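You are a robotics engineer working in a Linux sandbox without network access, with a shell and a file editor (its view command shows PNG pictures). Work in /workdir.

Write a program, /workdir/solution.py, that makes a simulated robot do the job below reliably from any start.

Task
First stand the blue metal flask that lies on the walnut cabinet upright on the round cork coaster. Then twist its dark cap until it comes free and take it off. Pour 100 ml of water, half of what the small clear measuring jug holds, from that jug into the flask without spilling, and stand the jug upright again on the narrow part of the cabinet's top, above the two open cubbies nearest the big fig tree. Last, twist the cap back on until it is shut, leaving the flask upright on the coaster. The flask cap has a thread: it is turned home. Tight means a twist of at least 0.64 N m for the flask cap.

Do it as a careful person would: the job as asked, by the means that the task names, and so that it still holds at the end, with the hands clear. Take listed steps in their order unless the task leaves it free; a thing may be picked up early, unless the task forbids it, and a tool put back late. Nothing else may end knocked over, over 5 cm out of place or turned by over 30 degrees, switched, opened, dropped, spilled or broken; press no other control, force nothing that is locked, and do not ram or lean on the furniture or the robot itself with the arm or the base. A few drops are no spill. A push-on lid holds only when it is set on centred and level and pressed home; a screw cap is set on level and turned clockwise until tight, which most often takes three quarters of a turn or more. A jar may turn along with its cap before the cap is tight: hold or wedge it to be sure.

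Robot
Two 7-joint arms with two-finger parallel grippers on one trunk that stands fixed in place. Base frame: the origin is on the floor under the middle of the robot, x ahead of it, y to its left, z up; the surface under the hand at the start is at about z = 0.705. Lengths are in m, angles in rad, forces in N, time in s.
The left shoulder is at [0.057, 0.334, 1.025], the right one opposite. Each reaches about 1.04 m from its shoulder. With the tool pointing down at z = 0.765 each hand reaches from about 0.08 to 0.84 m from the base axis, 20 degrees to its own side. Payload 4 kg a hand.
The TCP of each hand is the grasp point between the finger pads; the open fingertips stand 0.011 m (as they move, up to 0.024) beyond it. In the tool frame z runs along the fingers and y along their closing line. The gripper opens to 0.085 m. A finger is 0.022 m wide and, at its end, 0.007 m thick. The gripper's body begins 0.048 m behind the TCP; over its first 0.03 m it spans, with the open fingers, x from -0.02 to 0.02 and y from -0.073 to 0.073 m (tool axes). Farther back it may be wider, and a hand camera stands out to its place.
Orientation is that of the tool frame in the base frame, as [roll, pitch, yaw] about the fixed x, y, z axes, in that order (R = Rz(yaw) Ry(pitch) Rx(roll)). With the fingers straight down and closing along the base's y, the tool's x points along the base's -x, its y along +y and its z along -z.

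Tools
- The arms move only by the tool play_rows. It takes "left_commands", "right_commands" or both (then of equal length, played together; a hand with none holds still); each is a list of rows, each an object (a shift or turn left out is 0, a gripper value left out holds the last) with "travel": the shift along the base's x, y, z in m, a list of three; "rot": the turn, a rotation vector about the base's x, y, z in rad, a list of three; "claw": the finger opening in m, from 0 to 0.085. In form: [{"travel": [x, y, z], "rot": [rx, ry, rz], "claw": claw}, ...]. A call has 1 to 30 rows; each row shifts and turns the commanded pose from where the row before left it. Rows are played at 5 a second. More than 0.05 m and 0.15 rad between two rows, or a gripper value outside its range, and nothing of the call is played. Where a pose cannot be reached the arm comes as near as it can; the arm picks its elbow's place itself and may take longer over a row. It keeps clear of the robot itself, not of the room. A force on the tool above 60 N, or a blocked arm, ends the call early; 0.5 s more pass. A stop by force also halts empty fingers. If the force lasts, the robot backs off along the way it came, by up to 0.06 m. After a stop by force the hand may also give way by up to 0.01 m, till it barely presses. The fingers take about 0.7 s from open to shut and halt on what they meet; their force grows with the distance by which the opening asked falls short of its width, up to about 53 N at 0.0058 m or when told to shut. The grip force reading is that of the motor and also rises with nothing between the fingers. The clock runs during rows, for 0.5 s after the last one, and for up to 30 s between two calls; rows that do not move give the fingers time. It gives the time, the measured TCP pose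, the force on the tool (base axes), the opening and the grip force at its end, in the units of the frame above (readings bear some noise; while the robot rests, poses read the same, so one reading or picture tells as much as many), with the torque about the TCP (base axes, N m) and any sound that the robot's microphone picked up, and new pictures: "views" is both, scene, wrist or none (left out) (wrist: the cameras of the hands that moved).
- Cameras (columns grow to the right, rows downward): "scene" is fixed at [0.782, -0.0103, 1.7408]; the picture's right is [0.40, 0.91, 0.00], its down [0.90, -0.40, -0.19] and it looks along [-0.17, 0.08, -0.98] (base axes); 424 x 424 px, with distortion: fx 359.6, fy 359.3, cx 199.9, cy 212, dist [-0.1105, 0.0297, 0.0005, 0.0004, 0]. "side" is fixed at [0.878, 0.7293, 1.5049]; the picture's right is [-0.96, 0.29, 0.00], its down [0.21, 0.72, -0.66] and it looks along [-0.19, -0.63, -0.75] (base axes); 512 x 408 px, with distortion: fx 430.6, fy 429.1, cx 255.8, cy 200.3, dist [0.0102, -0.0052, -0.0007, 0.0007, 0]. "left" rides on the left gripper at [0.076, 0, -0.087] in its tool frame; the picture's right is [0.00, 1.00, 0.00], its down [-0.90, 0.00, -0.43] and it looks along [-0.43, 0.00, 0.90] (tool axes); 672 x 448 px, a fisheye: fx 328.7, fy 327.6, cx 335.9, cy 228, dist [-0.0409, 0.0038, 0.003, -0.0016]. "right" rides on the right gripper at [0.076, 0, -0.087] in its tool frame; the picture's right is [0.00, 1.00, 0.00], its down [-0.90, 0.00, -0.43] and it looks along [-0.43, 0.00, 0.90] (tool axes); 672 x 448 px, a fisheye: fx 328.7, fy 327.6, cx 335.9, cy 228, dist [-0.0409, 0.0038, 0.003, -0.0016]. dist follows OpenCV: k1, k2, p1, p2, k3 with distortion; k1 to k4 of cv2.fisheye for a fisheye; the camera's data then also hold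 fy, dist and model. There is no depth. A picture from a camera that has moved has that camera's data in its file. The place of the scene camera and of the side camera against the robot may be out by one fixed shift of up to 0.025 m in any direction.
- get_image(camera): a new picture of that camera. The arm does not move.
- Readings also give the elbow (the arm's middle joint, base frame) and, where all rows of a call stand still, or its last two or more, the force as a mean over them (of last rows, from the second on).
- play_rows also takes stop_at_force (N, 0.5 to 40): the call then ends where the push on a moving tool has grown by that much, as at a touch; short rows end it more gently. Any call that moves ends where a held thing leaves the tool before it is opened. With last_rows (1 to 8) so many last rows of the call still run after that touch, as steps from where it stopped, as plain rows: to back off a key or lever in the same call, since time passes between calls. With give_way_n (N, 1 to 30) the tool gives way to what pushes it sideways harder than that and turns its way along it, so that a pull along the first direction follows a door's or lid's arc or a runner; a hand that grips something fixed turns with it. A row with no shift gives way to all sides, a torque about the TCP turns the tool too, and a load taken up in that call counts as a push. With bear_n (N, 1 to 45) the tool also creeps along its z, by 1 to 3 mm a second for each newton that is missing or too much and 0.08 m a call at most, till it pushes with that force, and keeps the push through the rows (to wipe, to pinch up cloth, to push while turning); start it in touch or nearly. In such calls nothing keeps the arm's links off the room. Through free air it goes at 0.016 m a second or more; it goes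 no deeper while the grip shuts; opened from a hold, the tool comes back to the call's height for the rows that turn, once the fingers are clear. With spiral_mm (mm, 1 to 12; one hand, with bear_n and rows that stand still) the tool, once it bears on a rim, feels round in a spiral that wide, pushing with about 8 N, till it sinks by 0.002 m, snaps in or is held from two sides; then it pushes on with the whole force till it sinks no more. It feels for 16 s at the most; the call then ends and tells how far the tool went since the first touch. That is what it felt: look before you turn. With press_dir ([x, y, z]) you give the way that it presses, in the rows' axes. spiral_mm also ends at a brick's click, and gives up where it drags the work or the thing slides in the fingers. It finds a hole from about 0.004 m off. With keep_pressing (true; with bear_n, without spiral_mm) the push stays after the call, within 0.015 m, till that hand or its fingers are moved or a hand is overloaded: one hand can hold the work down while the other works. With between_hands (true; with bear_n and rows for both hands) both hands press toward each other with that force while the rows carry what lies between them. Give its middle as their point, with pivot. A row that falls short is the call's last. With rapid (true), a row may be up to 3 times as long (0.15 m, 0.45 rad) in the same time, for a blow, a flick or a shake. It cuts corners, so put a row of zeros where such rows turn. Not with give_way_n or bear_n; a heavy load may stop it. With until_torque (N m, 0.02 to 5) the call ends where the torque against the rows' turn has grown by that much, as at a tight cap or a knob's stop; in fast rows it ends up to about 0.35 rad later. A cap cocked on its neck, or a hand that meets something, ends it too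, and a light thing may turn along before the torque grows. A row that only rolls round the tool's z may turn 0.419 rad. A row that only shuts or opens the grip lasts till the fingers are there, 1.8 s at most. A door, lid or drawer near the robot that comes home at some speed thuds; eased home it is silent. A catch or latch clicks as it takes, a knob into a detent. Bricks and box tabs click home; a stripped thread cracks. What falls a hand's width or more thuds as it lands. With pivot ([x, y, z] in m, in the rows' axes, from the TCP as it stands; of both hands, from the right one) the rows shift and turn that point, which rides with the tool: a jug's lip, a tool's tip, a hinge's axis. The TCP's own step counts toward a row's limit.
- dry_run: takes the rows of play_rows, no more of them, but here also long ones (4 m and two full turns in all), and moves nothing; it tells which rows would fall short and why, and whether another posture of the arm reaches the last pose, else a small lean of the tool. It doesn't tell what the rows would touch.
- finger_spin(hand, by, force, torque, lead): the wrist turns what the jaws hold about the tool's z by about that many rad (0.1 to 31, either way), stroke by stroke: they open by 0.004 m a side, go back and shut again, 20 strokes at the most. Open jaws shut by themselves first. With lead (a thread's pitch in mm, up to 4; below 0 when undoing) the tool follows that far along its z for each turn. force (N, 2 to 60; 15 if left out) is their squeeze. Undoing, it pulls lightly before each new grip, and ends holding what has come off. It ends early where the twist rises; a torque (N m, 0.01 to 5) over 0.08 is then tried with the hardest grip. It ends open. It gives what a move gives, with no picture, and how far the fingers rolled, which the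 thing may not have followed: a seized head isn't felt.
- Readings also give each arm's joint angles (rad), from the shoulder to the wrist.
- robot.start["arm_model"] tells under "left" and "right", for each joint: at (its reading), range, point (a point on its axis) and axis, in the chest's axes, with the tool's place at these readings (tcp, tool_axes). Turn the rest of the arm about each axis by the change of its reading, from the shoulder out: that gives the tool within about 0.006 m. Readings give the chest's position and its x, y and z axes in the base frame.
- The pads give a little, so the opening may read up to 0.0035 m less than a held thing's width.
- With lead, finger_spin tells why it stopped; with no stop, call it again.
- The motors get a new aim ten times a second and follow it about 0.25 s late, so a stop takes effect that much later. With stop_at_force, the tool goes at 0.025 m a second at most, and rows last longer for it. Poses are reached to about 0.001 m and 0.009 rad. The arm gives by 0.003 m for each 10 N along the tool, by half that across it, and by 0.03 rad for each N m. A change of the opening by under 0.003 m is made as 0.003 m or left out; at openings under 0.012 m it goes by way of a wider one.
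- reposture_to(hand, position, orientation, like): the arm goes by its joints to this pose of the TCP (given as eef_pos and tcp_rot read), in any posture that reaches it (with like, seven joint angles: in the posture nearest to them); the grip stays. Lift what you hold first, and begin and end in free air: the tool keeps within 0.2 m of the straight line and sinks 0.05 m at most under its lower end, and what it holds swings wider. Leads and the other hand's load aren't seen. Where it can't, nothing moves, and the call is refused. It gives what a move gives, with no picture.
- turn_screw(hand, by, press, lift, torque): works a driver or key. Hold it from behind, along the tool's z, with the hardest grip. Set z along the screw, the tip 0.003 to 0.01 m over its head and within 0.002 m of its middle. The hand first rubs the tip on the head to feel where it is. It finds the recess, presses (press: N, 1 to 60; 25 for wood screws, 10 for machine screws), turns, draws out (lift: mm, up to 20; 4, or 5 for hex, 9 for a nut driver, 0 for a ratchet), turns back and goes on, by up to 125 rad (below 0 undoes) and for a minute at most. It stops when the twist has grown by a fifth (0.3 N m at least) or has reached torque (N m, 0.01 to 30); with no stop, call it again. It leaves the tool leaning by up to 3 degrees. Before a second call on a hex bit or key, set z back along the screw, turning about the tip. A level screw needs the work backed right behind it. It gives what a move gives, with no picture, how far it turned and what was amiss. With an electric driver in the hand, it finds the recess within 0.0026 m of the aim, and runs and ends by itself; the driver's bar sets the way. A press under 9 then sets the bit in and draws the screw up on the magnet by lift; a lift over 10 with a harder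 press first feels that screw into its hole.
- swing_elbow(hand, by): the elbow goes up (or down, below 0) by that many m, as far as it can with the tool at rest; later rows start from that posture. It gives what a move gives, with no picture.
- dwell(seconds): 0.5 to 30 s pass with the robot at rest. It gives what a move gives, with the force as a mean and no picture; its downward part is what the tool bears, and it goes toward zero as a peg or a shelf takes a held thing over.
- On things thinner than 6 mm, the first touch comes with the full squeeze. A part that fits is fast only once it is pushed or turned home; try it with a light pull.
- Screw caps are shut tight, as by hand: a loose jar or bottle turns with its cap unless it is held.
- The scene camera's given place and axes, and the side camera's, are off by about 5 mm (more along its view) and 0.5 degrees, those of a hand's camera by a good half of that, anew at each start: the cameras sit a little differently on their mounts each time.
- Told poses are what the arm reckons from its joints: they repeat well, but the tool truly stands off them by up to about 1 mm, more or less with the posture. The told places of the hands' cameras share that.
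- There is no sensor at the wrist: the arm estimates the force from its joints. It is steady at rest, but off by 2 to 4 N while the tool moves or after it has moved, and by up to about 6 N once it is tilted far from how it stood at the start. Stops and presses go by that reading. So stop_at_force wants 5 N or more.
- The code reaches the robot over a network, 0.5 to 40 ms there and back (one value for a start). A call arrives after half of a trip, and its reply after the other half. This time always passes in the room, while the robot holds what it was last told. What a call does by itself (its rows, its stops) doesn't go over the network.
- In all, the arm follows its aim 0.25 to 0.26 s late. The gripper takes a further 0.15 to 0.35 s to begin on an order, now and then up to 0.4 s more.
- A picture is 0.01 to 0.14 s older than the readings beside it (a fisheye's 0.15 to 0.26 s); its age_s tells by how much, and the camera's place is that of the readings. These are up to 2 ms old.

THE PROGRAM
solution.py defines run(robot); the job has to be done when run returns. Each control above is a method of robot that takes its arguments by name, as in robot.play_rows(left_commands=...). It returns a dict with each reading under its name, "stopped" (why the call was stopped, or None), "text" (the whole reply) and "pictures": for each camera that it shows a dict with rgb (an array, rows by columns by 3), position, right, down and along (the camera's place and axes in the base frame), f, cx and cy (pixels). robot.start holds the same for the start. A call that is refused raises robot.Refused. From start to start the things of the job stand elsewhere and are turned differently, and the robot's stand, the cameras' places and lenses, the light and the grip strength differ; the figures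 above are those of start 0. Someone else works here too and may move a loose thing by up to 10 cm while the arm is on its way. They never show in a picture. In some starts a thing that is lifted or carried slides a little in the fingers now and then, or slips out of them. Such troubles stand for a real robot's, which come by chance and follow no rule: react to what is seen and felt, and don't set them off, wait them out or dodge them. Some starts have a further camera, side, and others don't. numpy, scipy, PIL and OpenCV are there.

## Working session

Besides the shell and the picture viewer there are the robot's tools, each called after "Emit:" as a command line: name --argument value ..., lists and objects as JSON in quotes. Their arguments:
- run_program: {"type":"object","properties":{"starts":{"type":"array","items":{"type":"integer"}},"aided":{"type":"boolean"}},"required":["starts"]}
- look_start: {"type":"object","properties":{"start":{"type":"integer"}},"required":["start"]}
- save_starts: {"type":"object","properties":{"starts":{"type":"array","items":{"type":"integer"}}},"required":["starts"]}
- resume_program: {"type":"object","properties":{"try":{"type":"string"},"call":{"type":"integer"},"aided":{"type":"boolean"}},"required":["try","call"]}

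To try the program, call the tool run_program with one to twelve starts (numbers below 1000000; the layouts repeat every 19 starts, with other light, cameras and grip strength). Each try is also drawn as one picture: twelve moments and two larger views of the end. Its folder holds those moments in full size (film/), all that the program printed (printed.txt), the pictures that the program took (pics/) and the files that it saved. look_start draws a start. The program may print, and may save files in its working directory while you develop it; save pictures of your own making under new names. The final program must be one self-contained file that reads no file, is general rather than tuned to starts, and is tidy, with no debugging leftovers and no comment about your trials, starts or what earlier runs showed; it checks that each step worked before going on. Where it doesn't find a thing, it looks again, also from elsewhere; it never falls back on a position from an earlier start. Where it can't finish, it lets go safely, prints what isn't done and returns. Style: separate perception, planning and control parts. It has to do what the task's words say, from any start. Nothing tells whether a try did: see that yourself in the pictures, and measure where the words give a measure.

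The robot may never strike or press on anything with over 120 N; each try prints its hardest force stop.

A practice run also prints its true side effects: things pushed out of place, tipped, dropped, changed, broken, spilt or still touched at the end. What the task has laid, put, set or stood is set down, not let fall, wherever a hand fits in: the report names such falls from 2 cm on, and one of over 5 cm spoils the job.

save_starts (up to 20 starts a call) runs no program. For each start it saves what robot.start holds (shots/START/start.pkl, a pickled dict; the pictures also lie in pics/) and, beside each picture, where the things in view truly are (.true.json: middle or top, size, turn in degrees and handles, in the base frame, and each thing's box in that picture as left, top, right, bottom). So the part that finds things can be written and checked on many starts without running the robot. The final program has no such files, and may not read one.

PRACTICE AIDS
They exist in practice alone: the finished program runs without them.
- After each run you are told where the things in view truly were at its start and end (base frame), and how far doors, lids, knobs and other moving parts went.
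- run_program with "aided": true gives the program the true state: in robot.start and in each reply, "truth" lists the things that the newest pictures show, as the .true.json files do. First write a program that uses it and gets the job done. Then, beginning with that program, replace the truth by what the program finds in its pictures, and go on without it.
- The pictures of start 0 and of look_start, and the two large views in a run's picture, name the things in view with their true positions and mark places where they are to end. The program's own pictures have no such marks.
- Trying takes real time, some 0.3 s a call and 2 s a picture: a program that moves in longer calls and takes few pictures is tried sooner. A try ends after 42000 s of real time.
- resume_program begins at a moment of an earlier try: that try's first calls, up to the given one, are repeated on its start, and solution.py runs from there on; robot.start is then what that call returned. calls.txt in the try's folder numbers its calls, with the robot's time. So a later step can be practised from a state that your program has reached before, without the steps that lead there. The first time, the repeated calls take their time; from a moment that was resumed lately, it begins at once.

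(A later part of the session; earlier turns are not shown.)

```bash
cd /workdir; cat src/22_shapes* src/25_eyes*
```

```text
# ----------------------------------------------------------------------------------------------
# Perception: colours, and the edges that each thing shows to eyes (n, 3) in its own frame
# ----------------------------------------------------------------------------------------------

def shares(rgb):
    """Each colour's share of the brightness: red, green, blue."""
    return np.moveaxis((rgb + 3) / (rgb.sum(-1, keepdims=True) + 9), -1, 0)


def is_blue(rgb):
    red, green, blue = shares(rgb)
    return (blue - red > 0.10) & (blue > green)


def is_warm(rgb):
    red, green, blue = shares(rgb)
    return (red - blue > 0.025) & (red > green - 0.01)


def is_cork(rgb):
    red, _, blue = shares(rgb)
    return is_warm(rgb) & (red - blue > 0.08)


def is_blue_or_black(rgb):
    return is_blue(rgb) | ~is_cork(rgb) & (rgb.max(-1) < 80)


def is_pale(rgb):
    return np.ptp(shares(rgb), axis=0) < 0.10


def bluer(inside, outside):
    return contrast(inside, outside) * np.clip(0.2 + (shares(inside)[2] - shares(outside)[2]) / 0.05, 0, 1)


def blue_inside(inside, outside):
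    return bluer(inside, outside) * is_blue(inside)


def blue_outside(inside, outside):
    return darker(inside, outside) * is_blue(outside)


def warmer(inside, outside):
    (r0, _, b0), (r1, _, b1) = shares(inside), shares(outside)
    return contrast(inside, outside) * np.clip((r0 - b0 - r1 + b1) / 0.05, 0, 1)


def brighter(inside, outside):
    return np.maximum(rise(inside, outside).mean(-1), 0) / 0.3


def darker(inside, outside):
    return np.maximum(-rise(inside, outside).min(-1), 0) / 0.3


def cork(inside, outside):
    return np.maximum(rise(inside, outside)[..., 0], 0) / 0.4 * is_warm(inside)


def hazier(inside, outside):
    """Clear plastic and water lift the weakest colour of what lies behind them."""
    weakest = (rgb.min(-1, keepdims=True) for rgb in (inside, outside))
    return np.maximum(rise(*weakest)[..., 0], 0) / 0.12


def clearer(inside, outside):
    return hazier(outside, inside)


def straight(cue, corners, spacing, across):
    """Edges from corner to corner; their outer side lies to the right when seen against across."""
    corners = np.array(corners, float)
    for a, b in zip(corners, corners[1:]):
        n = max(3, int(np.linalg.norm(b - a) / spacing))
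        yield Edge(cue, a + np.outer(fractions(n), b - a), b - a, np.cross(b - a, across))


class Cone:
    """An upright round body as seen from eyes: its two flanks, and the near and far arcs of its cross sections."""

    def __init__(self, eyes, foot_radius, flare=0.0):
        self.radius, self.flare = foot_radius, flare
        x, y, self.height = eyes.T[..., None]
        self.toward, self.away = np.arctan2(y, x), np.hypot(x, y)
        self.grazing = (foot_radius + flare * self.height) / self.away

    def flanks(self, cue, low, high, n):
        z = low + (high - low) * fractions(n)
        for side in (1, -1):
            out = ring(1, 0, self.toward + side * np.arccos(np.clip(self.grazing, -1, 1)) + 0 * z)
            yield Edge(cue, (self.radius + self.flare * z)[:, None] * out + z[:, None] * UP, UP + self.flare * out, out,
                       np.abs(self.grazing) < 0.95)

    def arc(self, cue, z, n, far=False, end=0, radius=None, visible=True):
        """With end = 1 or -1 the arc bounds the body above or below; else its outer side is away from the axis."""
        angles = self.toward + around(n)
        out = ring(1, 0, angles)
        return Edge(cue, ring(radius or self.radius + self.flare * z, z, angles), np.cross(UP, out),
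                    end * UP + 0.05 * out if end else out, visible & ((np.cos(around(n)) < self.grazing) == far))


# One half of the open gripper as its camera sees it, in mm in the tool frame.
FINGER_LINES = [[(10.9, 0.6, -50.2), (11.2, 7.8, -48.5), (11.2, 14.9, -48.5)],
                [(17.0, 21.1, -58.3), (16.4, 30.1, -47.7)], [(-10.8, 42.6, -23.4), (-10.4, 42.6, 10.9)],
                [(-11.2, 42.7, 10.9), (6.0, 42.1, 10.8)], [(10.1, 42.6, 9.5), (10.1, 49.7, 10.2)],
                [(7.2, 56.0, 0.3), (7.2, 56.1, -21.7)], [(7.0, 62.9, -31.2), (7.4, 68.6, -32.9)],
                [(11.9, 74.2, -40.5), (11.8, 71.6, -61.3)], [(11.5, 43.8, 7.6), (11.6, 43.8, -24.4)]]


def finger_edges(eyes):
    for line, side in itertools.product(FINGER_LINES, (1, -1)):
        yield from straight(contrast, np.array(line) * [1e-3, side * 1e-3, 1e-3], 0.002, (side, 0, 0))


def cabinet_edges(eyes):
    """In the frame whose x points to the wall and whose y runs left along it."""
    d, l = Cabinet.HALF_DEPTH, Cabinet.HALF_LENGTH
    for edge in straight(warmer, [(d, -l - 0.2, 0), (d, l, 0), (-d, l, 0), (-d, -l, 0), (-d - 0.3, -l, 0)], 0.012, UP):
        edge.visible = (eyes - edge.points[0]) @ unit(edge.out[0])[:, None] < 0.01
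        yield edge


def coaster_edges(eyes):
    """The origin is the middle of its upper face."""
    cone = Cone(eyes, COASTER_R - 0.0003)
    yield cone.arc(cork, 0.0, 72, far=True)
    yield cone.arc(cork, -0.0014, 72)


def cap_edges(eyes, base=0.0):
    """Its top is black; its open end is a blue ring."""
    cone, top = Cone(eyes, FLASK_R - 0.0006), base + CAP_H - 0.0003
    above, below = cone.height > top + 0.08 * cone.away, cone.height < -0.3 * cone.away
    yield from cone.flanks(bluer, base + 0.003, top - 0.003, 6)
    yield cone.arc(darker, top, 48, far=True, end=1, visible=above)
    yield cone.arc(darker, top - 0.0023, 48, visible=above)
    yield cone.arc(contrast, top, 24, end=1, visible=~above)
    if not base:
        yield cone.arc(bluer, 0.0, 32, end=-1, visible=~below)
        yield cone.arc(blue_outside, top - 0.0023, 24, end=-1, visible=~above & ~below)
        yield cone.arc(blue_inside, 0.0, 48, far=True, end=-1, visible=below)
        yield cone.arc(blue_outside, 0.0, 48, radius=CAP_BORE_R, visible=below)


def flask_edges(eyes, capped, on_side):
    """On its side it shows the bright ring round its foot, which tells its ends apart."""
    cone = Cone(eyes, FLASK_R - 0.0003)
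    if on_side:
        yield cone.arc(brighter, 0.0, 48, end=-1, radius=FLASK_R - 0.002)
    yield from cone.flanks(bluer, 0.012, SHOULDER_H - 0.003, 24)
    yield cone.arc(bluer, 0.0093, 32, end=-1, visible=cone.height > 0)
    yield cone.arc(darker, 0.0093, 32, end=-1, visible=cone.height <= 0)
    if capped:
        yield from cap_edges(eyes, FLASK_H - CAP_H)
    else:
        above = cone.height > MOUTH_H + 0.03
        yield cone.arc(bluer, SHOULDER_H, 36, end=1)
        yield cone.arc(brighter, MOUTH_H, 28, far=True, end=1, radius=NECK_R, visible=above)
        for far in (False, True):
            yield cone.arc(darker, MOUTH_H, 28, far, radius=BORE_R, visible=above)


def rim_edge():
    """The jug's rim: a circle drawn out to a rounded spout."""
    radius, spout, angles = JUG_RIM_R + 0.002, 0.012, np.linspace(0, 2 * np.pi, 721)
    middle = JUG_LIP[0] + 0.001 - spout
    hull = np.where(middle * np.cos(angles)[:, None] + spout > radius,
                    ring(spout, JUG_H, angles) + [middle, 0, 0], ring(radius, JUG_H, angles))
    lengths = np.cumsum([0, *np.linalg.norm(np.diff(hull, axis=0), axis=1)])
    *points, outward = (np.interp(fractions(64) * lengths[-1], lengths, column) for column in (*hull.T, angles))
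    return Edge(hazier, np.stack(points, -1), ring(1, 0, outward + np.pi / 2), ring(1, 0, outward))


def handle_edges(eyes):
    """The two sides of the jug's handle, a bent bar of oval section."""
    bend = np.linspace(0.2, np.pi / 2, 5)
    path = np.concatenate([np.linspace((-0.064, 0, 0.134), (-0.076, 0, 0.134), 3),
                           np.stack([-0.0785 - 0.0175 * np.sin(bend), 0 * bend, 0.1165 + 0.0175 * np.cos(bend)], 1),
                           np.linspace((-0.096, 0, 0.108), (-0.0934, 0, 0.036), 12)])
    along = unit(np.gradient(path, axis=0))
    half_axes = np.stack([0.004 * np.cross(along, [0, 1, 0]), 0 * along + [0, 0.0112, 0]])
    out = unit(np.cross(along, eyes[:, None] - path))
    offset = np.einsum("enk,knj->enj", unit(np.einsum("enj,knj->enk", out, half_axes)), half_axes)
    return [Edge(hazier, path + side * offset, along, side * out) for side in (1, -1)]


def jug_edges(eyes, water, up):
    """water: the height of its surface on the jug's axis; up: the vertical in the jug's frame."""
    wall = Cone(eyes, JUG_FOOT_R, JUG_FLARE)
    yield rim_edge()
    yield from handle_edges(eyes)
    yield from wall.flanks(hazier, 0.01, JUG_H - 0.025, 14)
    yield wall.arc(hazier, JUG_FLOOR, 40, end=-1, radius=inner_radius(JUG_FLOOR), visible=wall.height > 0)
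    in_sight = (up[:, 2:] > 0.95) & (wall.height > 0.06)
    through_wall = in_sight & (wall.height < 0.03 + 1.2 * wall.away)
    for far, cue, visible in ((True, hazier, in_sight), (False, clearer, through_wall)):
        edge = wall.arc(cue, water[:, None], 44, far, radius=inner_radius(water.mean()), visible=visible)
        edge.points = edge.points - (edge.points[..., :2] @ (up[:, :2] / np.maximum(up[:, 2:], 0.9))[..., None]) * UP
        yield edge
# ----------------------------------------------------------------------------------------------
# Perception: finding and following the things
# ----------------------------------------------------------------------------------------------

FIXED = 1e-6


def lying(thing, middle, yaw):
    """The flask or its cap lying on the top, with its upper end toward this bearing."""
    axis = level(yaw)
    place = pose(middle - LENGTHS[thing] / 2 * axis, np.column_stack([-UP, np.cross(UP, axis), axis]))
    return at_height(place, TOP_Z + FLASK_R)


def resting(foot, world):
    """An upright flask here, on the coaster or beside it."""
    raised = world.coaster is not None and span(foot, world.seat) < COASTER_R
    return at_height(pose(foot), TOP_Z + raised * COASTER_H)


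def settled(thing, place, world):
    """A measured pose, brought to rest on the top."""
    if lies(place):
        return lying(thing, middle_of(thing, place), bearing(place[:3, 2]))
    if thing == "flask":
        return resting(middle_of(thing, place), world)
    if not stands(place):
        return turned_over(settled(thing, turned_over(place), world))
    yaw = bearing(place[:3, 0]) if thing == "jug" else 0.0
    return at_height(standing(place[:3, 3], yaw), TOP_Z + (thing == "coaster") * COASTER_H)


def attitudes(thing, spot):
    """The ways in which the jug or the cap may rest on this spot."""
    foot = at_height(pose(spot), TOP_Z)
    if thing == "jug":
        return [standing(foot[:3, 3], yaw) for yaw in around(18)]
    return [foot, turned_over(foot), *(lying(thing, spot, yaw) for yaw in around(14))]


def end_for_end(thing, place):
    """The cap or the lying flask the other way round, which shows nearly the same outline."""
    if thing == "cap":
        return turned_over(place)
    return lying(thing, apply(place, (FLASK_H / 2 + 0.009) * UP), bearing(-place[:3, 2]))


def right_way_round(view, cap):
    """Whether the cap's end that faces the camera has its colour, black or dark blue; None if seen edge on."""
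    height = unit(apply(inverse(cap), view.place[:3, 3]) - CAP_H / 2 * UP)[2]
    if abs(height) < 0.3:
        return None
    face = apply(cap, ring(0.015, CAP_H * (height > 0), around(12)))
    colour = np.median(view.colours(view.project(face)), 0)
    _, green, blue = shares(colour)
    return view.shows(face).all() and colour.max() < 50 and (blue - green < 0.02 if height > 0 else blue - green > 0.06)


def clears_hand(thing, places, tool):
    """Whether a held thing at these places keeps out of the hand's camera and palm."""
    front = apply(tool, [(0.095, 0, -0.085), (0.065, 0, -0.085), (0.02, 0, -0.048), (-0.02, 0, -0.048)])
    centres, radii = apply(places, SHAPES[thing][:, :3]), SHAPES[thing][:, 3:]
    return (np.linalg.norm(centres[..., None, :] - front, axis=-1) > radii - 0.007).all((-2, -1))


def rough_cabinet(views):
    """The pose of the top, with its front to the robot, whose outline best matches what the views show as wood."""
    step, half, middle = 0.01, 110, np.array([0.6, 0.0, TOP_Z])
    steps = np.arange(-half, half + 1)
    points = middle + step * np.stack(np.meshgrid(steps, steps, 0), -1)[:, :, 0]
    votes = (view.shows(points) * np.where(is_warm(view.colours(view.project(points))), 1, -2) for view in views)
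    wood = np.clip(sum(votes), -1, 1).astype(np.float32)
    back, left = np.meshgrid(np.arange(-0.45, 0.27, step), np.arange(-0.54, 0.41, step))
    flat = Cabinet(np.eye(4))
    inside = flat.margin(flat.point(back, left))
    template = (np.sign(inside) * (np.abs(inside) < 0.08)).astype(np.float32)
    matches = []
    for yaw in range(-90, 91, 2):
        turned = cv2.warpAffine(wood, cv2.getRotationMatrix2D((half, half), yaw, 1), wood.shape)
        _, score, _, (column, row) = cv2.minMaxLoc(cv2.matchTemplate(turned, template, cv2.TM_CCORR))
        shift = ((column - half) * step - back[0, 0], (row - half) * step - left[0, 0], 0)
        matches.append((score, standing(middle, rad(yaw)) @ pose(shift)))
    return max(matches, key=lambda match: match[0])[1]


def fit_cabinet(views, place, shift):
    return Fit(views, lambda values: (cabinet_edges, nudged(place, values)), (shift, shift, FIXED, FIXED, FIXED, shift))


class Eyes:
    """Calibrates the cameras, and finds the cabinet and the things in their pictures."""

    STEP, MENISCUS = 0.01, 0.0011
    FAINT, ENOUGH, SURE = 0.33, 0.46, 0.62

    def __init__(self, robot, arms):
        self.robot, self.arms, self.water = robot, arms, 0.03
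        self.pictures, self.taken_at = dict(robot.start["pictures"]), 0
        scene = self.pictures["scene"]
        axes = np.column_stack([scene[axis] for axis in ("right", "down", "along")])
        self.scene = pose(scene["position"], Rotation.from_matrix(axes).as_matrix())
        self.mounts = {}
        for hand in HANDS:
            view = View(self.pictures[hand], CAMERA_MOUNT)
            self.mounts[hand] = self.aligned(view, finger_edges, np.eye(4), (0.002, 0.002, 0.0035), 0.004)

    @staticmethod
    def aligned(view, shape, place, shifts, turns):
        """The camera's true pose, from a shape whose place is known."""
        fit = Fit([view], lambda values: (shape, nudged(place, values, view.place)), (*shifts, turns, turns, turns))
        return place @ inverse(fit.pose) @ view.place if fit.score > 0.3 else view.place

    def calls(self):
        return sum(arm.calls for arm in self.arms.values())

    def views(self, cameras, world=None, thing=None):
        """Views for finding this thing; the pictures serve until an arm is told anything."""
        if self.taken_at != self.calls():
            self.arms[HANDS[0]].wait(0.5)
            self.pictures, self.taken_at = {}, self.calls()
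        for camera in cameras:
            if camera not in self.pictures:
                self.pictures[camera] = self.robot.get_image(camera=camera)["pictures"][camera]
        opaque = {arm: arm.grip for arm in self.arms.values() if arm.grip and arm.grip.thing not in (thing, "jug")}
        blocks = [arm_bodies(arm.chain, arm.q, arm.opening, opaque.get(arm)) for arm in self.arms.values()]
        blocks += [moved_balls(getattr(world, name), SHAPES[name]) for name in ("flask", "cap")
                   if world and name != thing and getattr(world, name) is not None]
        places = {"scene": self.scene, **{hand: arm.pose @ self.mounts[hand] for hand, arm in self.arms.items()}}
        close = [hand for hand, arm in self.arms.items() if arm.grip and arm.grip.thing == thing != "jug"]
        return [View(self.pictures[c], places[c], np.concatenate(blocks), 3 if c in close else 1) for c in cameras]

    def cabinet(self):
        """Finds the top, and with it corrects the place of the scene camera."""
        scene, *hands = views = self.views(["scene", *HANDS])
        fit = fit_cabinet(hands, rough_cabinet(views), 0.017)
        if fit.score < self.FAINT:
            return None
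        self.scene = self.aligned(scene, cabinet_edges, fit.pose, (0.015, 0.015, 0.015), 0.006)
        return Cabinet(fit.pose)

    def refine(self, world):
        """Measures the top anew from close by, and corrects the scene camera by it and by the things on it."""
        scene, *hands = self.views(["scene", *HANDS])
        world.cabinet = Cabinet(fit_cabinet(hands, world.cabinet.frame, 0.004).pose)

        def edges(eyes):
            parts = [(cabinet_edges, world.cabinet.frame)]
            for thing in ("coaster", "flask", "jug"):
                places = np.tile(getattr(world, thing), (len(eyes), 1, 1))
                parts.append((self.shape(thing, world, np.full(len(eyes), self.water), places), places[0]))
            return [edge.moved(place) for shape, place in parts for edge in shape(apply(inverse(place), eyes))]
        self.scene = self.aligned(scene, edges, np.eye(4), (0.015, 0.015, 0.015), 0.006)

    @staticmethod
    def shape(thing, world, water, poses):
        return {"coaster": coaster_edges, "cap": cap_edges,
                "flask": lambda eyes: flask_edges(eyes, world.capped, poses[:, 2, 2].min() < 0.7),
                "jug": lambda eyes: jug_edges(eyes, water, poses[:, 2, :3])}[thing]

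    def fit(self, thing, world, views, place, spreads, centre=None):
        """The thing's pose near this place; for the jug, a seventh value moves the water in it."""
        def model(values):
            poses = nudged(place, values, centre)
            return self.shape(thing, world, self.water + values[:, 6], poses), poses
        return Fit(views, model, (*spreads, 0.007 if thing == "jug" else FIXED))

    def fit_on_top(self, thing, world, views, place):
        middle = middle_of(thing, place) if lies(place) else place[:3, 3]
        yaw = 0.15 if thing == "jug" or lies(place) else FIXED
        return self.fit(thing, world, views, place, (0.007, 0.007, 0.0008, 0.002, 0.002, yaw), pose(middle))

    def hypotheses(self, thing, world, views, near):
        """Places on the top, anywhere or near a pose, at which the pictures show the thing's colour."""
        spots = world.cabinet.spots(0.03, step=self.STEP)
        if near is not None:
            spots = spots[span(spots, near[:3, 3]) < (0.25 if thing == "flask" else 0.14)]
        taken = posts_of(world.but(cap=None)) + (0, 0, 0.02, 0) if thing == "cap" else world.cabinet.clutter
        x, y, radius, _ = taken.T
        spots = spots[(np.hypot(spots[:, :1] - x, spots[:, 1:2] - y) > radius).all(1)]

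        def coloured(test, *points):
            votes = [view.shows(p) * (2 * test(view.colours(view.project(p))) - 1) for view in views for p in points]
            return np.sum(votes, 0) > 0.5 * np.sum(np.abs(votes), 0)

        def faced(test, height):
            return spots[coloured(test, *(spots + offset for offset in ring(0.02, height, around(5))))]
        if thing == "coaster":
            return [pose(spot + COASTER_H * UP) for spot in faced(is_cork, COASTER_H)]
        if thing == "jug":
            return [pose(spot) for spot in faced(is_pale, self.water)]
        if thing == "cap":
            return [place for spot in faced(is_blue_or_black, CAP_H) for place in attitudes(thing, spot)]
        probes = (spots + z * UP for z in (0.08, 0.11, 0.14, 0.16))
        places = [resting(spot, world) for spot in spots[coloured(is_blue, *probes)]]
        middles = spots + FLASK_R * UP
        middles = middles[coloured(is_blue, middles)]
        for yaw in around(36):
            probes = (middles + offset * level(yaw) for offset in (-0.08, -0.05, 0.03, 0.06, 0.09))
            places += [lying(thing, middle, yaw) for middle in middles[coloured(is_blue, *probes)]]
        return places

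    def likeliest(self, thing, world, views, places, step):
        """The few of these places, which lie about a step apart, at which the pictures look most like the thing."""
        places, chosen = np.array(places), []
        total, count = np.zeros((2, len(places)))
        for view, first in itertools.product(views, range(0, len(places), 200)):
            part = places[first:first + 200]
            outline = Outline(view, self.shape(thing, world, np.full(len(part), self.water), part), part)
            width = 0.7 * step * view.focal[0] / np.median(np.linalg.norm(part[:, :3, 3] - view.place[:3, 3], axis=1))
            responses = outline.responses(np.zeros(1), max(width, 1.5))[..., 0]
            total[first:first + 200] += (np.tanh(responses) * outline.shown).sum(1)
            count[first:first + 200] += outline.shown.sum(1)
        for place in places[np.argsort(-total / (count + 20))]:
            if all(differs(place, earlier, 2.5 * step, 40 * step) for earlier in chosen):
                chosen.append(place)
            if len(chosen) == 6:
                break
        return chosen

    def locate(self, thing, world, camera, anywhere=False):
        """Where a thing stands or lies on the top, or None if this camera does not show it well enough."""
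        views, known = self.views([camera], world, thing), getattr(world, thing)

        def unmoved(fit):
            return known is not None and not differs(fit.pose, known, 0.015, 0.2)

        def merit(fit):
            return (fit.score + 0.1 * unmoved(fit) - 0.12 * (thing == "cap" and lies(fit.pose))) * (fit.count >= 35)

        def evidence(fit):
            confirmed = thing == "cap" and right_way_round(views[0], fit.pose)
            return fit.evidence + 8 * unmoved(fit) + 20 * (unmoved(fit) if confirmed is None else confirmed)

        def best_fit(fits, places):
            fits = fits + [self.fit_on_top(thing, world, views, place) for place in places]
            return max(fits, key=merit, default=None)
        fit = best_fit([], [] if known is None else [known])
        if not fit or merit(fit) < self.SURE:
            places = self.hypotheses(thing, world, views, None if anywhere else known)
            fit = best_fit([fit] if fit else [], self.likeliest(thing, world, views, places, self.STEP))
            if fit and thing in ("jug", "cap"):
                fit = best_fit([fit], attitudes(thing, middle_of(thing, fit.pose)))
        if fit and (thing == "cap" or lies(fit.pose)):
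            fit = max(fit, self.fit_on_top(thing, world, views, end_for_end(thing, fit.pose)), key=evidence)
        if not fit or merit(fit) < self.ENOUGH:
            return None
        return settled(thing, self.fit_on_top(thing, world, views, settled(thing, fit.pose, world)).pose, world)

    def distance(self, camera, place):
        eye = self.scene if camera == "scene" else self.arms[camera].pose @ self.mounts[camera]
        return gap(eye, place)[0]

    def capped(self, world, cameras):
        """Whether the standing flask looks more as if its cap were on it than off."""
        def evidence(capped):
            views = (self.views([camera], world, "flask") for camera in cameras)
            return sum(self.fit_on_top("flask", world.but(capped=capped), view, world.flask).evidence for view in views)
        return evidence(True) > evidence(False)

    def gauge(self, world, camera):
        """The water (ml) in the standing jug, or None if its level does not show."""
        fit = self.fit_on_top("jug", world, self.views([camera], world, "jug"), world.jug)
        if fit.score < self.FAINT or fit.errors[6] > 0.0015:
            return None
        self.water += fit.values[6]
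        return volume_to(self.water - self.MENISCUS)

    def track(self, thing, world, arm, cameras):
        """The pose of a held thing, which may have slid along the finger pads, or None.

        The cap shows little of its tilt, and a flask that is held low shows neither end; these are not measured.
        """
        views, unslid = self.views(cameras, world, thing), arm.pose @ inverse(arm.grip.unslid.tool)
        swing = 0.005 if thing == "cap" else 0.05
        sink = FIXED if arm.grip.unslid in HOLD_GRIPS else 0.005
        closing = arm.pose[:3, 1]
        across = unit(np.cross(closing, arm.held[:3, 2]))
        pads = pose(arm.pose[:3, 3], np.column_stack([across, closing, np.cross(across, closing)]))
        steps = itertools.product(range(-4, 5), range(-10, 6), range(-8, 9))
        grid = nudged(arm.held, np.array([(0.005 * x, 0, sink * z, 0, swing * a, 0) for x, z, a in steps]), pads)
        slid = self.likeliest(thing, world, views, grid[clears_hand(thing, grid, arm.pose)], 0.005)
        spreads = (0.004, 0.001, 0.8 * sink, 0.003, swing, 0.03 if thing == "jug" else FIXED)
        fits = [self.fit(thing, world, views, place, spreads, pads) for place in (arm.held, unslid, *slid)]
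        fit = max(fits, key=lambda fit: (clears_hand(thing, fit.pose, arm.pose), fit.evidence + 4 * (fit is fits[0])))
        return fit.pose if fit.score > self.FAINT else None
```

```bash
cd /workdir; cat src/30_plan*
```

```text
# ----------------------------------------------------------------------------------------------
# Planning: kinematics, clearance and the choice of postures
# ----------------------------------------------------------------------------------------------

class Chain:
    """Kinematics of one arm, on stacks of postures."""

    SWIVELS = rad([0, -25, 25, -50, 50, -75, 75])
    EASY_NM, LIFTS_NM, BEARS_NM = 32.0, 34.3, 35.7

    def __init__(self, start, hand):
        model = start["arm_model"][hand]
        axes, origin = np.array(start["chest axes"], float).T, np.array(start["chest position"], float)
        self.at = np.array(model["at"])
        self.low, self.high = np.array(model["range"]).T
        self.points = np.array(model["point"]) @ axes.T + origin
        self.axes = unit(np.array(model["axis"]) @ axes.T)
        tool_axes = Rotation.from_matrix(axes @ np.array(model["tool_axes"]).T).as_matrix()
        self.tool = pose(axes @ np.array(model["tcp"]) + origin, tool_axes)
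        self.cross = np.array([np.cross(np.eye(3), a) for a in self.axes])
        tool, points, straight = (x[0] for x in self.forward(np.zeros((1, 7))))
        self.straight_tool, self.signs = tool[:3, :3], np.sign(straight[::2, 2])
        self.shoulder = np.array([*points[0, :2], points[1, 2]])
        self.inward = -np.sign(self.shoulder[1])
        self.upper, self.fore, self.wrist = np.diff([*points[1::2, 2], tool[2, 3]])

    def forward(self, q):
        """Tool poses, and a point on and the direction of each joint's axis."""
        angles, n = q - self.at, len(q)
        R, t = np.tile(np.eye(3), (n, 1, 1)), np.zeros((n, 3))
        points, axes = np.empty((n, 7, 3)), np.empty((n, 7, 3))
        for i, K in enumerate(self.cross):
            points[:, i], axes[:, i] = R @ self.points[i] + t, R @ self.axes[i]
            a = angles[:, i, None, None]
            R = R @ (np.eye(3) + np.sin(a) * K + (1 - np.cos(a)) * (K @ K))
            t = points[:, i] - R @ self.points[i]
        T = np.tile(np.eye(4), (n, 1, 1))
        T[:, :3, :3], T[:, :3, 3] = R, t
        return T @ self.tool, points, axes

    def solve(self, q, goals, rounds=3):
        """Least joint motion toward the goals, as the robot makes it; also the miss and the joints' places."""
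        for k in range(rounds + 1):
            T, points, axes = self.forward(q)
            E = goals[..., :3, :3] @ np.swapaxes(T[:, :3, :3], 1, 2)
            spin = 0.5 * np.stack([E[:, 2, 1] - E[:, 1, 2], E[:, 0, 2] - E[:, 2, 0], E[:, 1, 0] - E[:, 0, 1]], 1)
            error = np.concatenate([goals[..., :3, 3] - T[:, :3, 3], 0.3 * spin], 1)
            if k == rounds:
                return q, np.linalg.norm(error, axis=1) + (np.trace(E, axis1=1, axis2=2) < 1), points
            Jt = np.concatenate([np.cross(axes, T[:, None, :3, 3] - points), 0.3 * axes], 2)
            step = (Jt @ np.linalg.solve(np.swapaxes(Jt, 1, 2) @ Jt + 2e-5 * np.eye(6), error[..., None]))[..., 0]
            step *= np.minimum(1, 0.4 / np.maximum(np.abs(step).max(1, keepdims=True), 1e-9))
            q = np.clip(q + step, self.low, self.high)

    def stretch(self, T):
        """Distance from the shoulder to the wrist."""
        return np.linalg.norm(T[..., :3, 3] - self.wrist * T[..., :3, 2] - self.shoulder, axis=-1)

    def postures(self, T):
        """Postures that reach a pose: several places of the elbow, with either set of the wrist."""
        line = T[:3, 3] - self.wrist * T[:3, 2] - self.shoulder
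        length = np.clip(np.linalg.norm(line), 0.15, self.upper + self.fore - 1e-3)
        line = unit(line)
        side = unit(np.cross(UP, line))
        along = (self.upper ** 2 - self.fore ** 2 + length ** 2) / (2 * length)
        found = []
        for swivel in self.SWIVELS:
            out = np.cos(swivel) * np.cross(line, side) + np.sin(swivel) * side
            elbow = along * line + np.sqrt(self.upper ** 2 - along ** 2) * out
            a1, q2 = bearing(elbow), np.arccos(elbow[2] / self.upper)
            R = turn(z=a1) @ turn(y=q2)
            fore = R.T @ unit(length * line - elbow)
            a3, q4 = bearing(fore), np.arccos(np.clip(fore[2], -1, 1))
            M = (R @ turn(z=a3) @ turn(y=q4)).T @ T[:3, :3] @ self.straight_tool.T
            for flip in (1, -1):
                a5, a7 = bearing(flip * M[:2, 2]), np.arctan2(flip * M[2, 1], -flip * M[2, 0])
                q1, q3, q5, q7 = self.signs * [a1, a3, a5, a7]
                found.append([q1, q2, q3, q4, q5, flip * np.arccos(np.clip(M[2, 2], -1, 1)), q7])
        q, miss, _ = self.solve(np.clip(found, self.low, self.high), T, 5)
        return q[miss < 1e-3]

    def crossing(self, joints):
        """How far the elbow stands out toward the other arm."""
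        side = unit(np.cross(UP, joints[:, 5] - self.shoulder))
        return self.inward * ((joints[:, 3] - self.shoulder) * side).sum(1) - 0.05

    def strain(self, q, joints, tools, load):
        """Torque (N m) of the arm's and the load's weight about the joint that lifts the upper arm."""
        elbow, wrist, hand = (p - joints[:, 1] for p in (joints[:, 3], joints[:, 5], tools[..., :3, 3]))
        weighted = 19.42 * elbow + 30.29 * wrist + 3.45 * tools[..., :3, 2] + (load.weight if load else 0) * hand
        return (weighted * ring(1, 0, self.signs[0] * q[:, 0])).sum(1)

    def slack(self, q):
        """Angle left to the nearest joint stop."""
        return np.minimum(q - self.low, self.high - q).min(-1)


def balls(centres, radius):
    centres = np.atleast_2d(np.asarray(centres, float))
    return np.column_stack([centres, np.broadcast_to(radius, len(centres))])


def moved_balls(T, shape):
    return balls(apply(T, shape[:, :3]), shape[:, 3])


def hand_shape(opening):
    """Balls that cover the hand, in the tool frame."""
    y, out = opening / 2, 0.013 * (1 - (opening / FULL_OPEN) ** 2)
    paired = [(0, y + 0.004, out + 0.003, 0.012), (0, y + 0.010, out - 0.025, 0.016),
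              (0, 0.7 * y + 0.027, -0.050, 0.019), (0, 0.3 * y + 0.035, -0.085, 0.019), (0.050, 0.024, -0.153, 0.029)]
    single = [(0, 0, -0.075, 0.026), (0, 0, -0.125, 0.040), (0, 0, -0.165, 0.040), (0, 0, -0.21, 0.040),
              (0, 0, -0.26, 0.042), (0.079, 0, -0.100, 0.023), (-0.042, 0, -0.105, 0.025)]
    return np.array(single + [(x, s * y, z, r) for x, y, z, r in paired for s in (1, -1)])


def arm_balls(joints):
    """Centres and radii of balls along the upper arm and the forearm."""
    shoulder, elbow, wrist = (joints[..., i, None, :] for i in (1, 3, 5))
    f, g = np.linspace(0.2, 1, 6)[:, None], np.linspace(0.2, 1, 5)[:, None]
    centres = np.concatenate([shoulder + f * (elbow - shoulder), elbow + g * (wrist - elbow)], -2)
    return centres, np.array([0.055] * 5 + [0.068] + [0.05] * 4 + [0.06])


def arm_bodies(chain, postures, opening, load=None):
    """Balls that cover a whole arm with its hand and load, in one posture or in several."""
    tools, joints, _ = chain.forward(np.atleast_2d(postures))
    riding = hand_shape(opening) if load is None else np.concatenate([hand_shape(opening), load.balls])
    return np.concatenate([*(balls(*arm_balls(j)) for j in joints), *(moved_balls(T, riding) for T in tools)])


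SHAPES = {
    "flask": balls([(0, 0, z) for z in np.linspace(0.02, FLASK_H - 0.02, 7)], 0.039),
    "cap": balls(np.concatenate([ring(0.02, z, around(6)) for z in (0.012, CAP_H - 0.012)]), 0.016),
    "jug": balls(np.concatenate([ring(jug_radius(z) - 0.010, z, around(12)) for z in np.linspace(0.011, 0.137, 6)]
                                + [[(HANDLE_X, 0, z) for z in (0.04, 0.065, 0.09, 0.115)]]
                                + [[(-0.078, 0, 0.127), (0.060, 0, 0.136)]]), 0.012),
}
WEIGHTS = {"flask": 4.0, "cap": 0.4, "jug": 4.0}


def posts_of(world):
    """What stands or lies on the top, as upright posts: x, y, radius and the height of the upper end."""
    posts = list(world.cabinet.clutter)
    if world.flask is not None and lies(world.flask):
        posts += [(*apply(world.flask, (0, 0, z))[:2], 0.036, TOP_Z + 2 * FLASK_R) for z in np.linspace(0.02, 0.2, 7)]
    elif world.flask is not None:
        x, y, z = world.flask[:3, 3]
        posts += [(x, y, FLASK_R, z + (FLASK_H if world.capped else SHOULDER_H)), (x, y, NECK_R, z + MOUTH_H)]
    if world.cap is not None:
        x, y, z = middle_of("cap", world.cap)
        posts += [(x, y, FLASK_R + 0.006 * lies(world.cap), 2 * z - TOP_Z)]
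    if world.jug is not None:
        parts = [(0.0, JUG_RIM_R, JUG_H), (0.045, 0.027, JUG_H), (-0.07, 0.013, 0.137), (-0.089, 0.014, 0.137)]
        posts += [(*apply(world.jug, (x, 0, 0))[:2], r, TOP_Z + h) for x, r, h in parts]
    return np.array(posts)


class Room:
    """What a moving arm has to stay clear of: the wall, the top, the things on it and the other arm."""

    def __init__(self, world, bodies=None):
        self.cabinet, self.posts, self.bodies = world.cabinet, posts_of(world), bodies
        self.wall = world.cabinet.HALF_DEPTH

    def clearance(self, centres, radii, above_top=True):
        """Least gap of each set of balls (..., n, 3). Only before the narrow top may they sink below its level."""
        back, left, up = np.moveaxis(apply(inverse(self.cabinet.frame), centres), -1, 0)
        free = self.wall - back
        if above_top:
            before = np.min([-Cabinet.HALF_DEPTH - back, Cabinet.HALF_LENGTH - np.abs(left), up + 0.2], 0)
            free = np.minimum(free, off_corner(before, centres[..., 2] - TOP_Z + 0.008))
        x, y, radius, top = self.posts.T
        out = np.hypot(centres[..., :1] - x, centres[..., 1:2] - y) - radius
        free = np.minimum(free, off_corner(out, centres[..., 2:] - top).min(-1))
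        if self.bodies is not None:
            c = self.bodies[:, :3]
            squares = (centres ** 2).sum(-1)[..., None] - 2 * centres @ c.T + (c ** 2).sum(-1)
            free = np.minimum(free, (np.sqrt(np.maximum(squares, 0)) - self.bodies[:, 3]).min(-1))
        return (free - radii).min(-1)

    def arm_clearance(self, joints):
        return self.clearance(*arm_balls(joints)) - 0.015


class Leg:
    """A stretch of tool poses, with the grip on what is carried along and the room they move in.

    The hand and the load may have rooms of their own, which leave out what they are meant to come close to.
    An escape may begin closer to things than a route otherwise may, as long as it comes no closer.
    """

    least_bend = 0.0

    def __init__(self, keys, room, opening, load=None, hand_room=None, load_room=None, aloft=True, escape=False):
        self.keys, self.opening, self.load, self.aloft, self.escape = list(keys), opening, load, aloft, escape
        self.room, self.hand_room, self.load_room = room, hand_room or room, load_room or room

    def reversed(self):
        back = copy.copy(self)
        back.keys = self.keys[::-1]
        return back

    def tool_clearance(self, poses):
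        parts = [(hand_shape(self.opening), self.hand_room, True)]
        parts += [(self.load.balls, self.load_room, self.aloft)] if self.load else []
        gaps = [room.clearance(apply(poses, shape[:, :3]), shape[:, 3], aloft) for shape, room, aloft in parts]
        return min(g.min() + self.escape * np.clip(0.013 - g[0], 0, 0.015) for g in gaps)


class Route:
    """Legs that one arm goes through without a change of posture, and how well it can."""

    MIN_GAP, GOOD_GAP, MIN_SLACK, GOOD_SLACK = 0.010, 0.04, 0.08, 0.3

    def __init__(self, legs, cost=0.0, **details):
        self.legs, self.cost = legs, cost
        self.__dict__.update(details)
        self.postures = self.score = self.away = None

    @property
    def start(self):
        return self.legs[0].keys[0]

    def after(self, leg, **details):
        self.legs = [leg, *self.legs]
        self.__dict__.update(details)
        return self

    def reversed(self):
        back = copy.copy(self)
        back.legs, back.postures = [leg.reversed() for leg in self.legs[::-1]], self.postures[::-1]
        return back

    def rate(self, chain, starts=None, near=None):
        """Picks the best first posture, out of the given ones or of all; False if none gets through."""
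        spare = chain.upper + chain.fore - max(chain.stretch(np.array(leg.keys)).max() for leg in self.legs)
        if spare < 0.003:
            return False
        tool_gap, paths = self.GOOD_GAP, []
        for leg in self.legs:
            paths.append(densify(leg.keys, 0.035, 0.16))
            tool_gap = min(tool_gap, leg.tool_clearance(paths[-1]))
            if tool_gap < self.MIN_GAP:
                return False
        q = chain.postures(self.start) if starts is None else np.atleast_2d(starts)
        if not len(q):
            return False
        trace, gaps, fits = [q], [self.legs[0].room.arm_clearance(chain.forward(q)[1])], np.ones(len(q), bool)
        begun, crossing, worst = starts is not None, np.zeros(len(q)), np.zeros(len(q))
        for leg, path in zip(self.legs, paths):
            for T in path:
                q, miss, joints = chain.solve(q, T)
                strain, lifting = chain.strain(q, joints, T, leg.load), trace[-1][:, 1] - q[:, 1] > 0.005
                fits &= (miss < 1.5e-3) & (np.abs(q - trace[-1]).max(1) < 0.6) & (np.abs(q[:, 5]) >= leg.least_bend)
                fits &= strain < np.where(lifting, chain.LIFTS_NM, chain.BEARS_NM) + 0.4 * begun
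                if not fits.any():
                    return False
                crossing, worst = np.maximum(crossing, chain.crossing(joints)), np.maximum(worst, strain)
                trace.append(q)
                gaps.append(leg.room.arm_clearance(joints))
        trace, gaps = np.array(trace), np.array(gaps)
        slacks, jumps, bend = chain.slack(trace), np.abs(np.diff(trace, axis=0)).max(2), np.abs(trace[..., 5]).min(0)
        fits &= gaps.min(0) > np.minimum(self.MIN_GAP, gaps[0] - 0.003 if begun else 1)
        fits &= slacks.min(0) > np.minimum(self.MIN_SLACK, slacks[0] - 0.01 if begun else 1)
        if not fits.any():
            return False
        score = ((tool_gap + np.minimum(gaps.min(0), self.GOOD_GAP)) / self.GOOD_GAP + min(spare / 0.03, 1)
                 + np.minimum(slacks.min(0) / self.GOOD_SLACK, 1) - np.maximum(0.4 - bend, 0) - 3 * crossing
                 - 0.05 * (jumps + 5 * np.maximum(jumps - 0.3, 0)).sum(0) - 0.3 * np.maximum(worst - chain.EASY_NM, 0))
        away = np.zeros(len(q)) if near is None else 0.08 * np.abs(trace[0] - near).sum(1)
        k = np.argmax(np.where(fits, score - away, -np.inf))
        self.postures, self.score, self.away = trace[:, k], score[k] - self.cost, away[k]
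        return True


def best_routes(chain, routes, starts=None, near=None, enough=6):
    """The first few routes that can be gone, best first; the routes come in order of preference."""
    good = list(itertools.islice((r for r in routes if r.rate(chain, starts, near)), enough))
    return sorted(good, key=lambda route: route.away - route.score)


def ranked(routes, count=6):
    """The first few of these rated routes, best first."""
    return sorted(itertools.islice(routes, count), key=lambda route: -route.score)


def best(routes, count=6):
    return next(iter(ranked(routes, count)), None)
```

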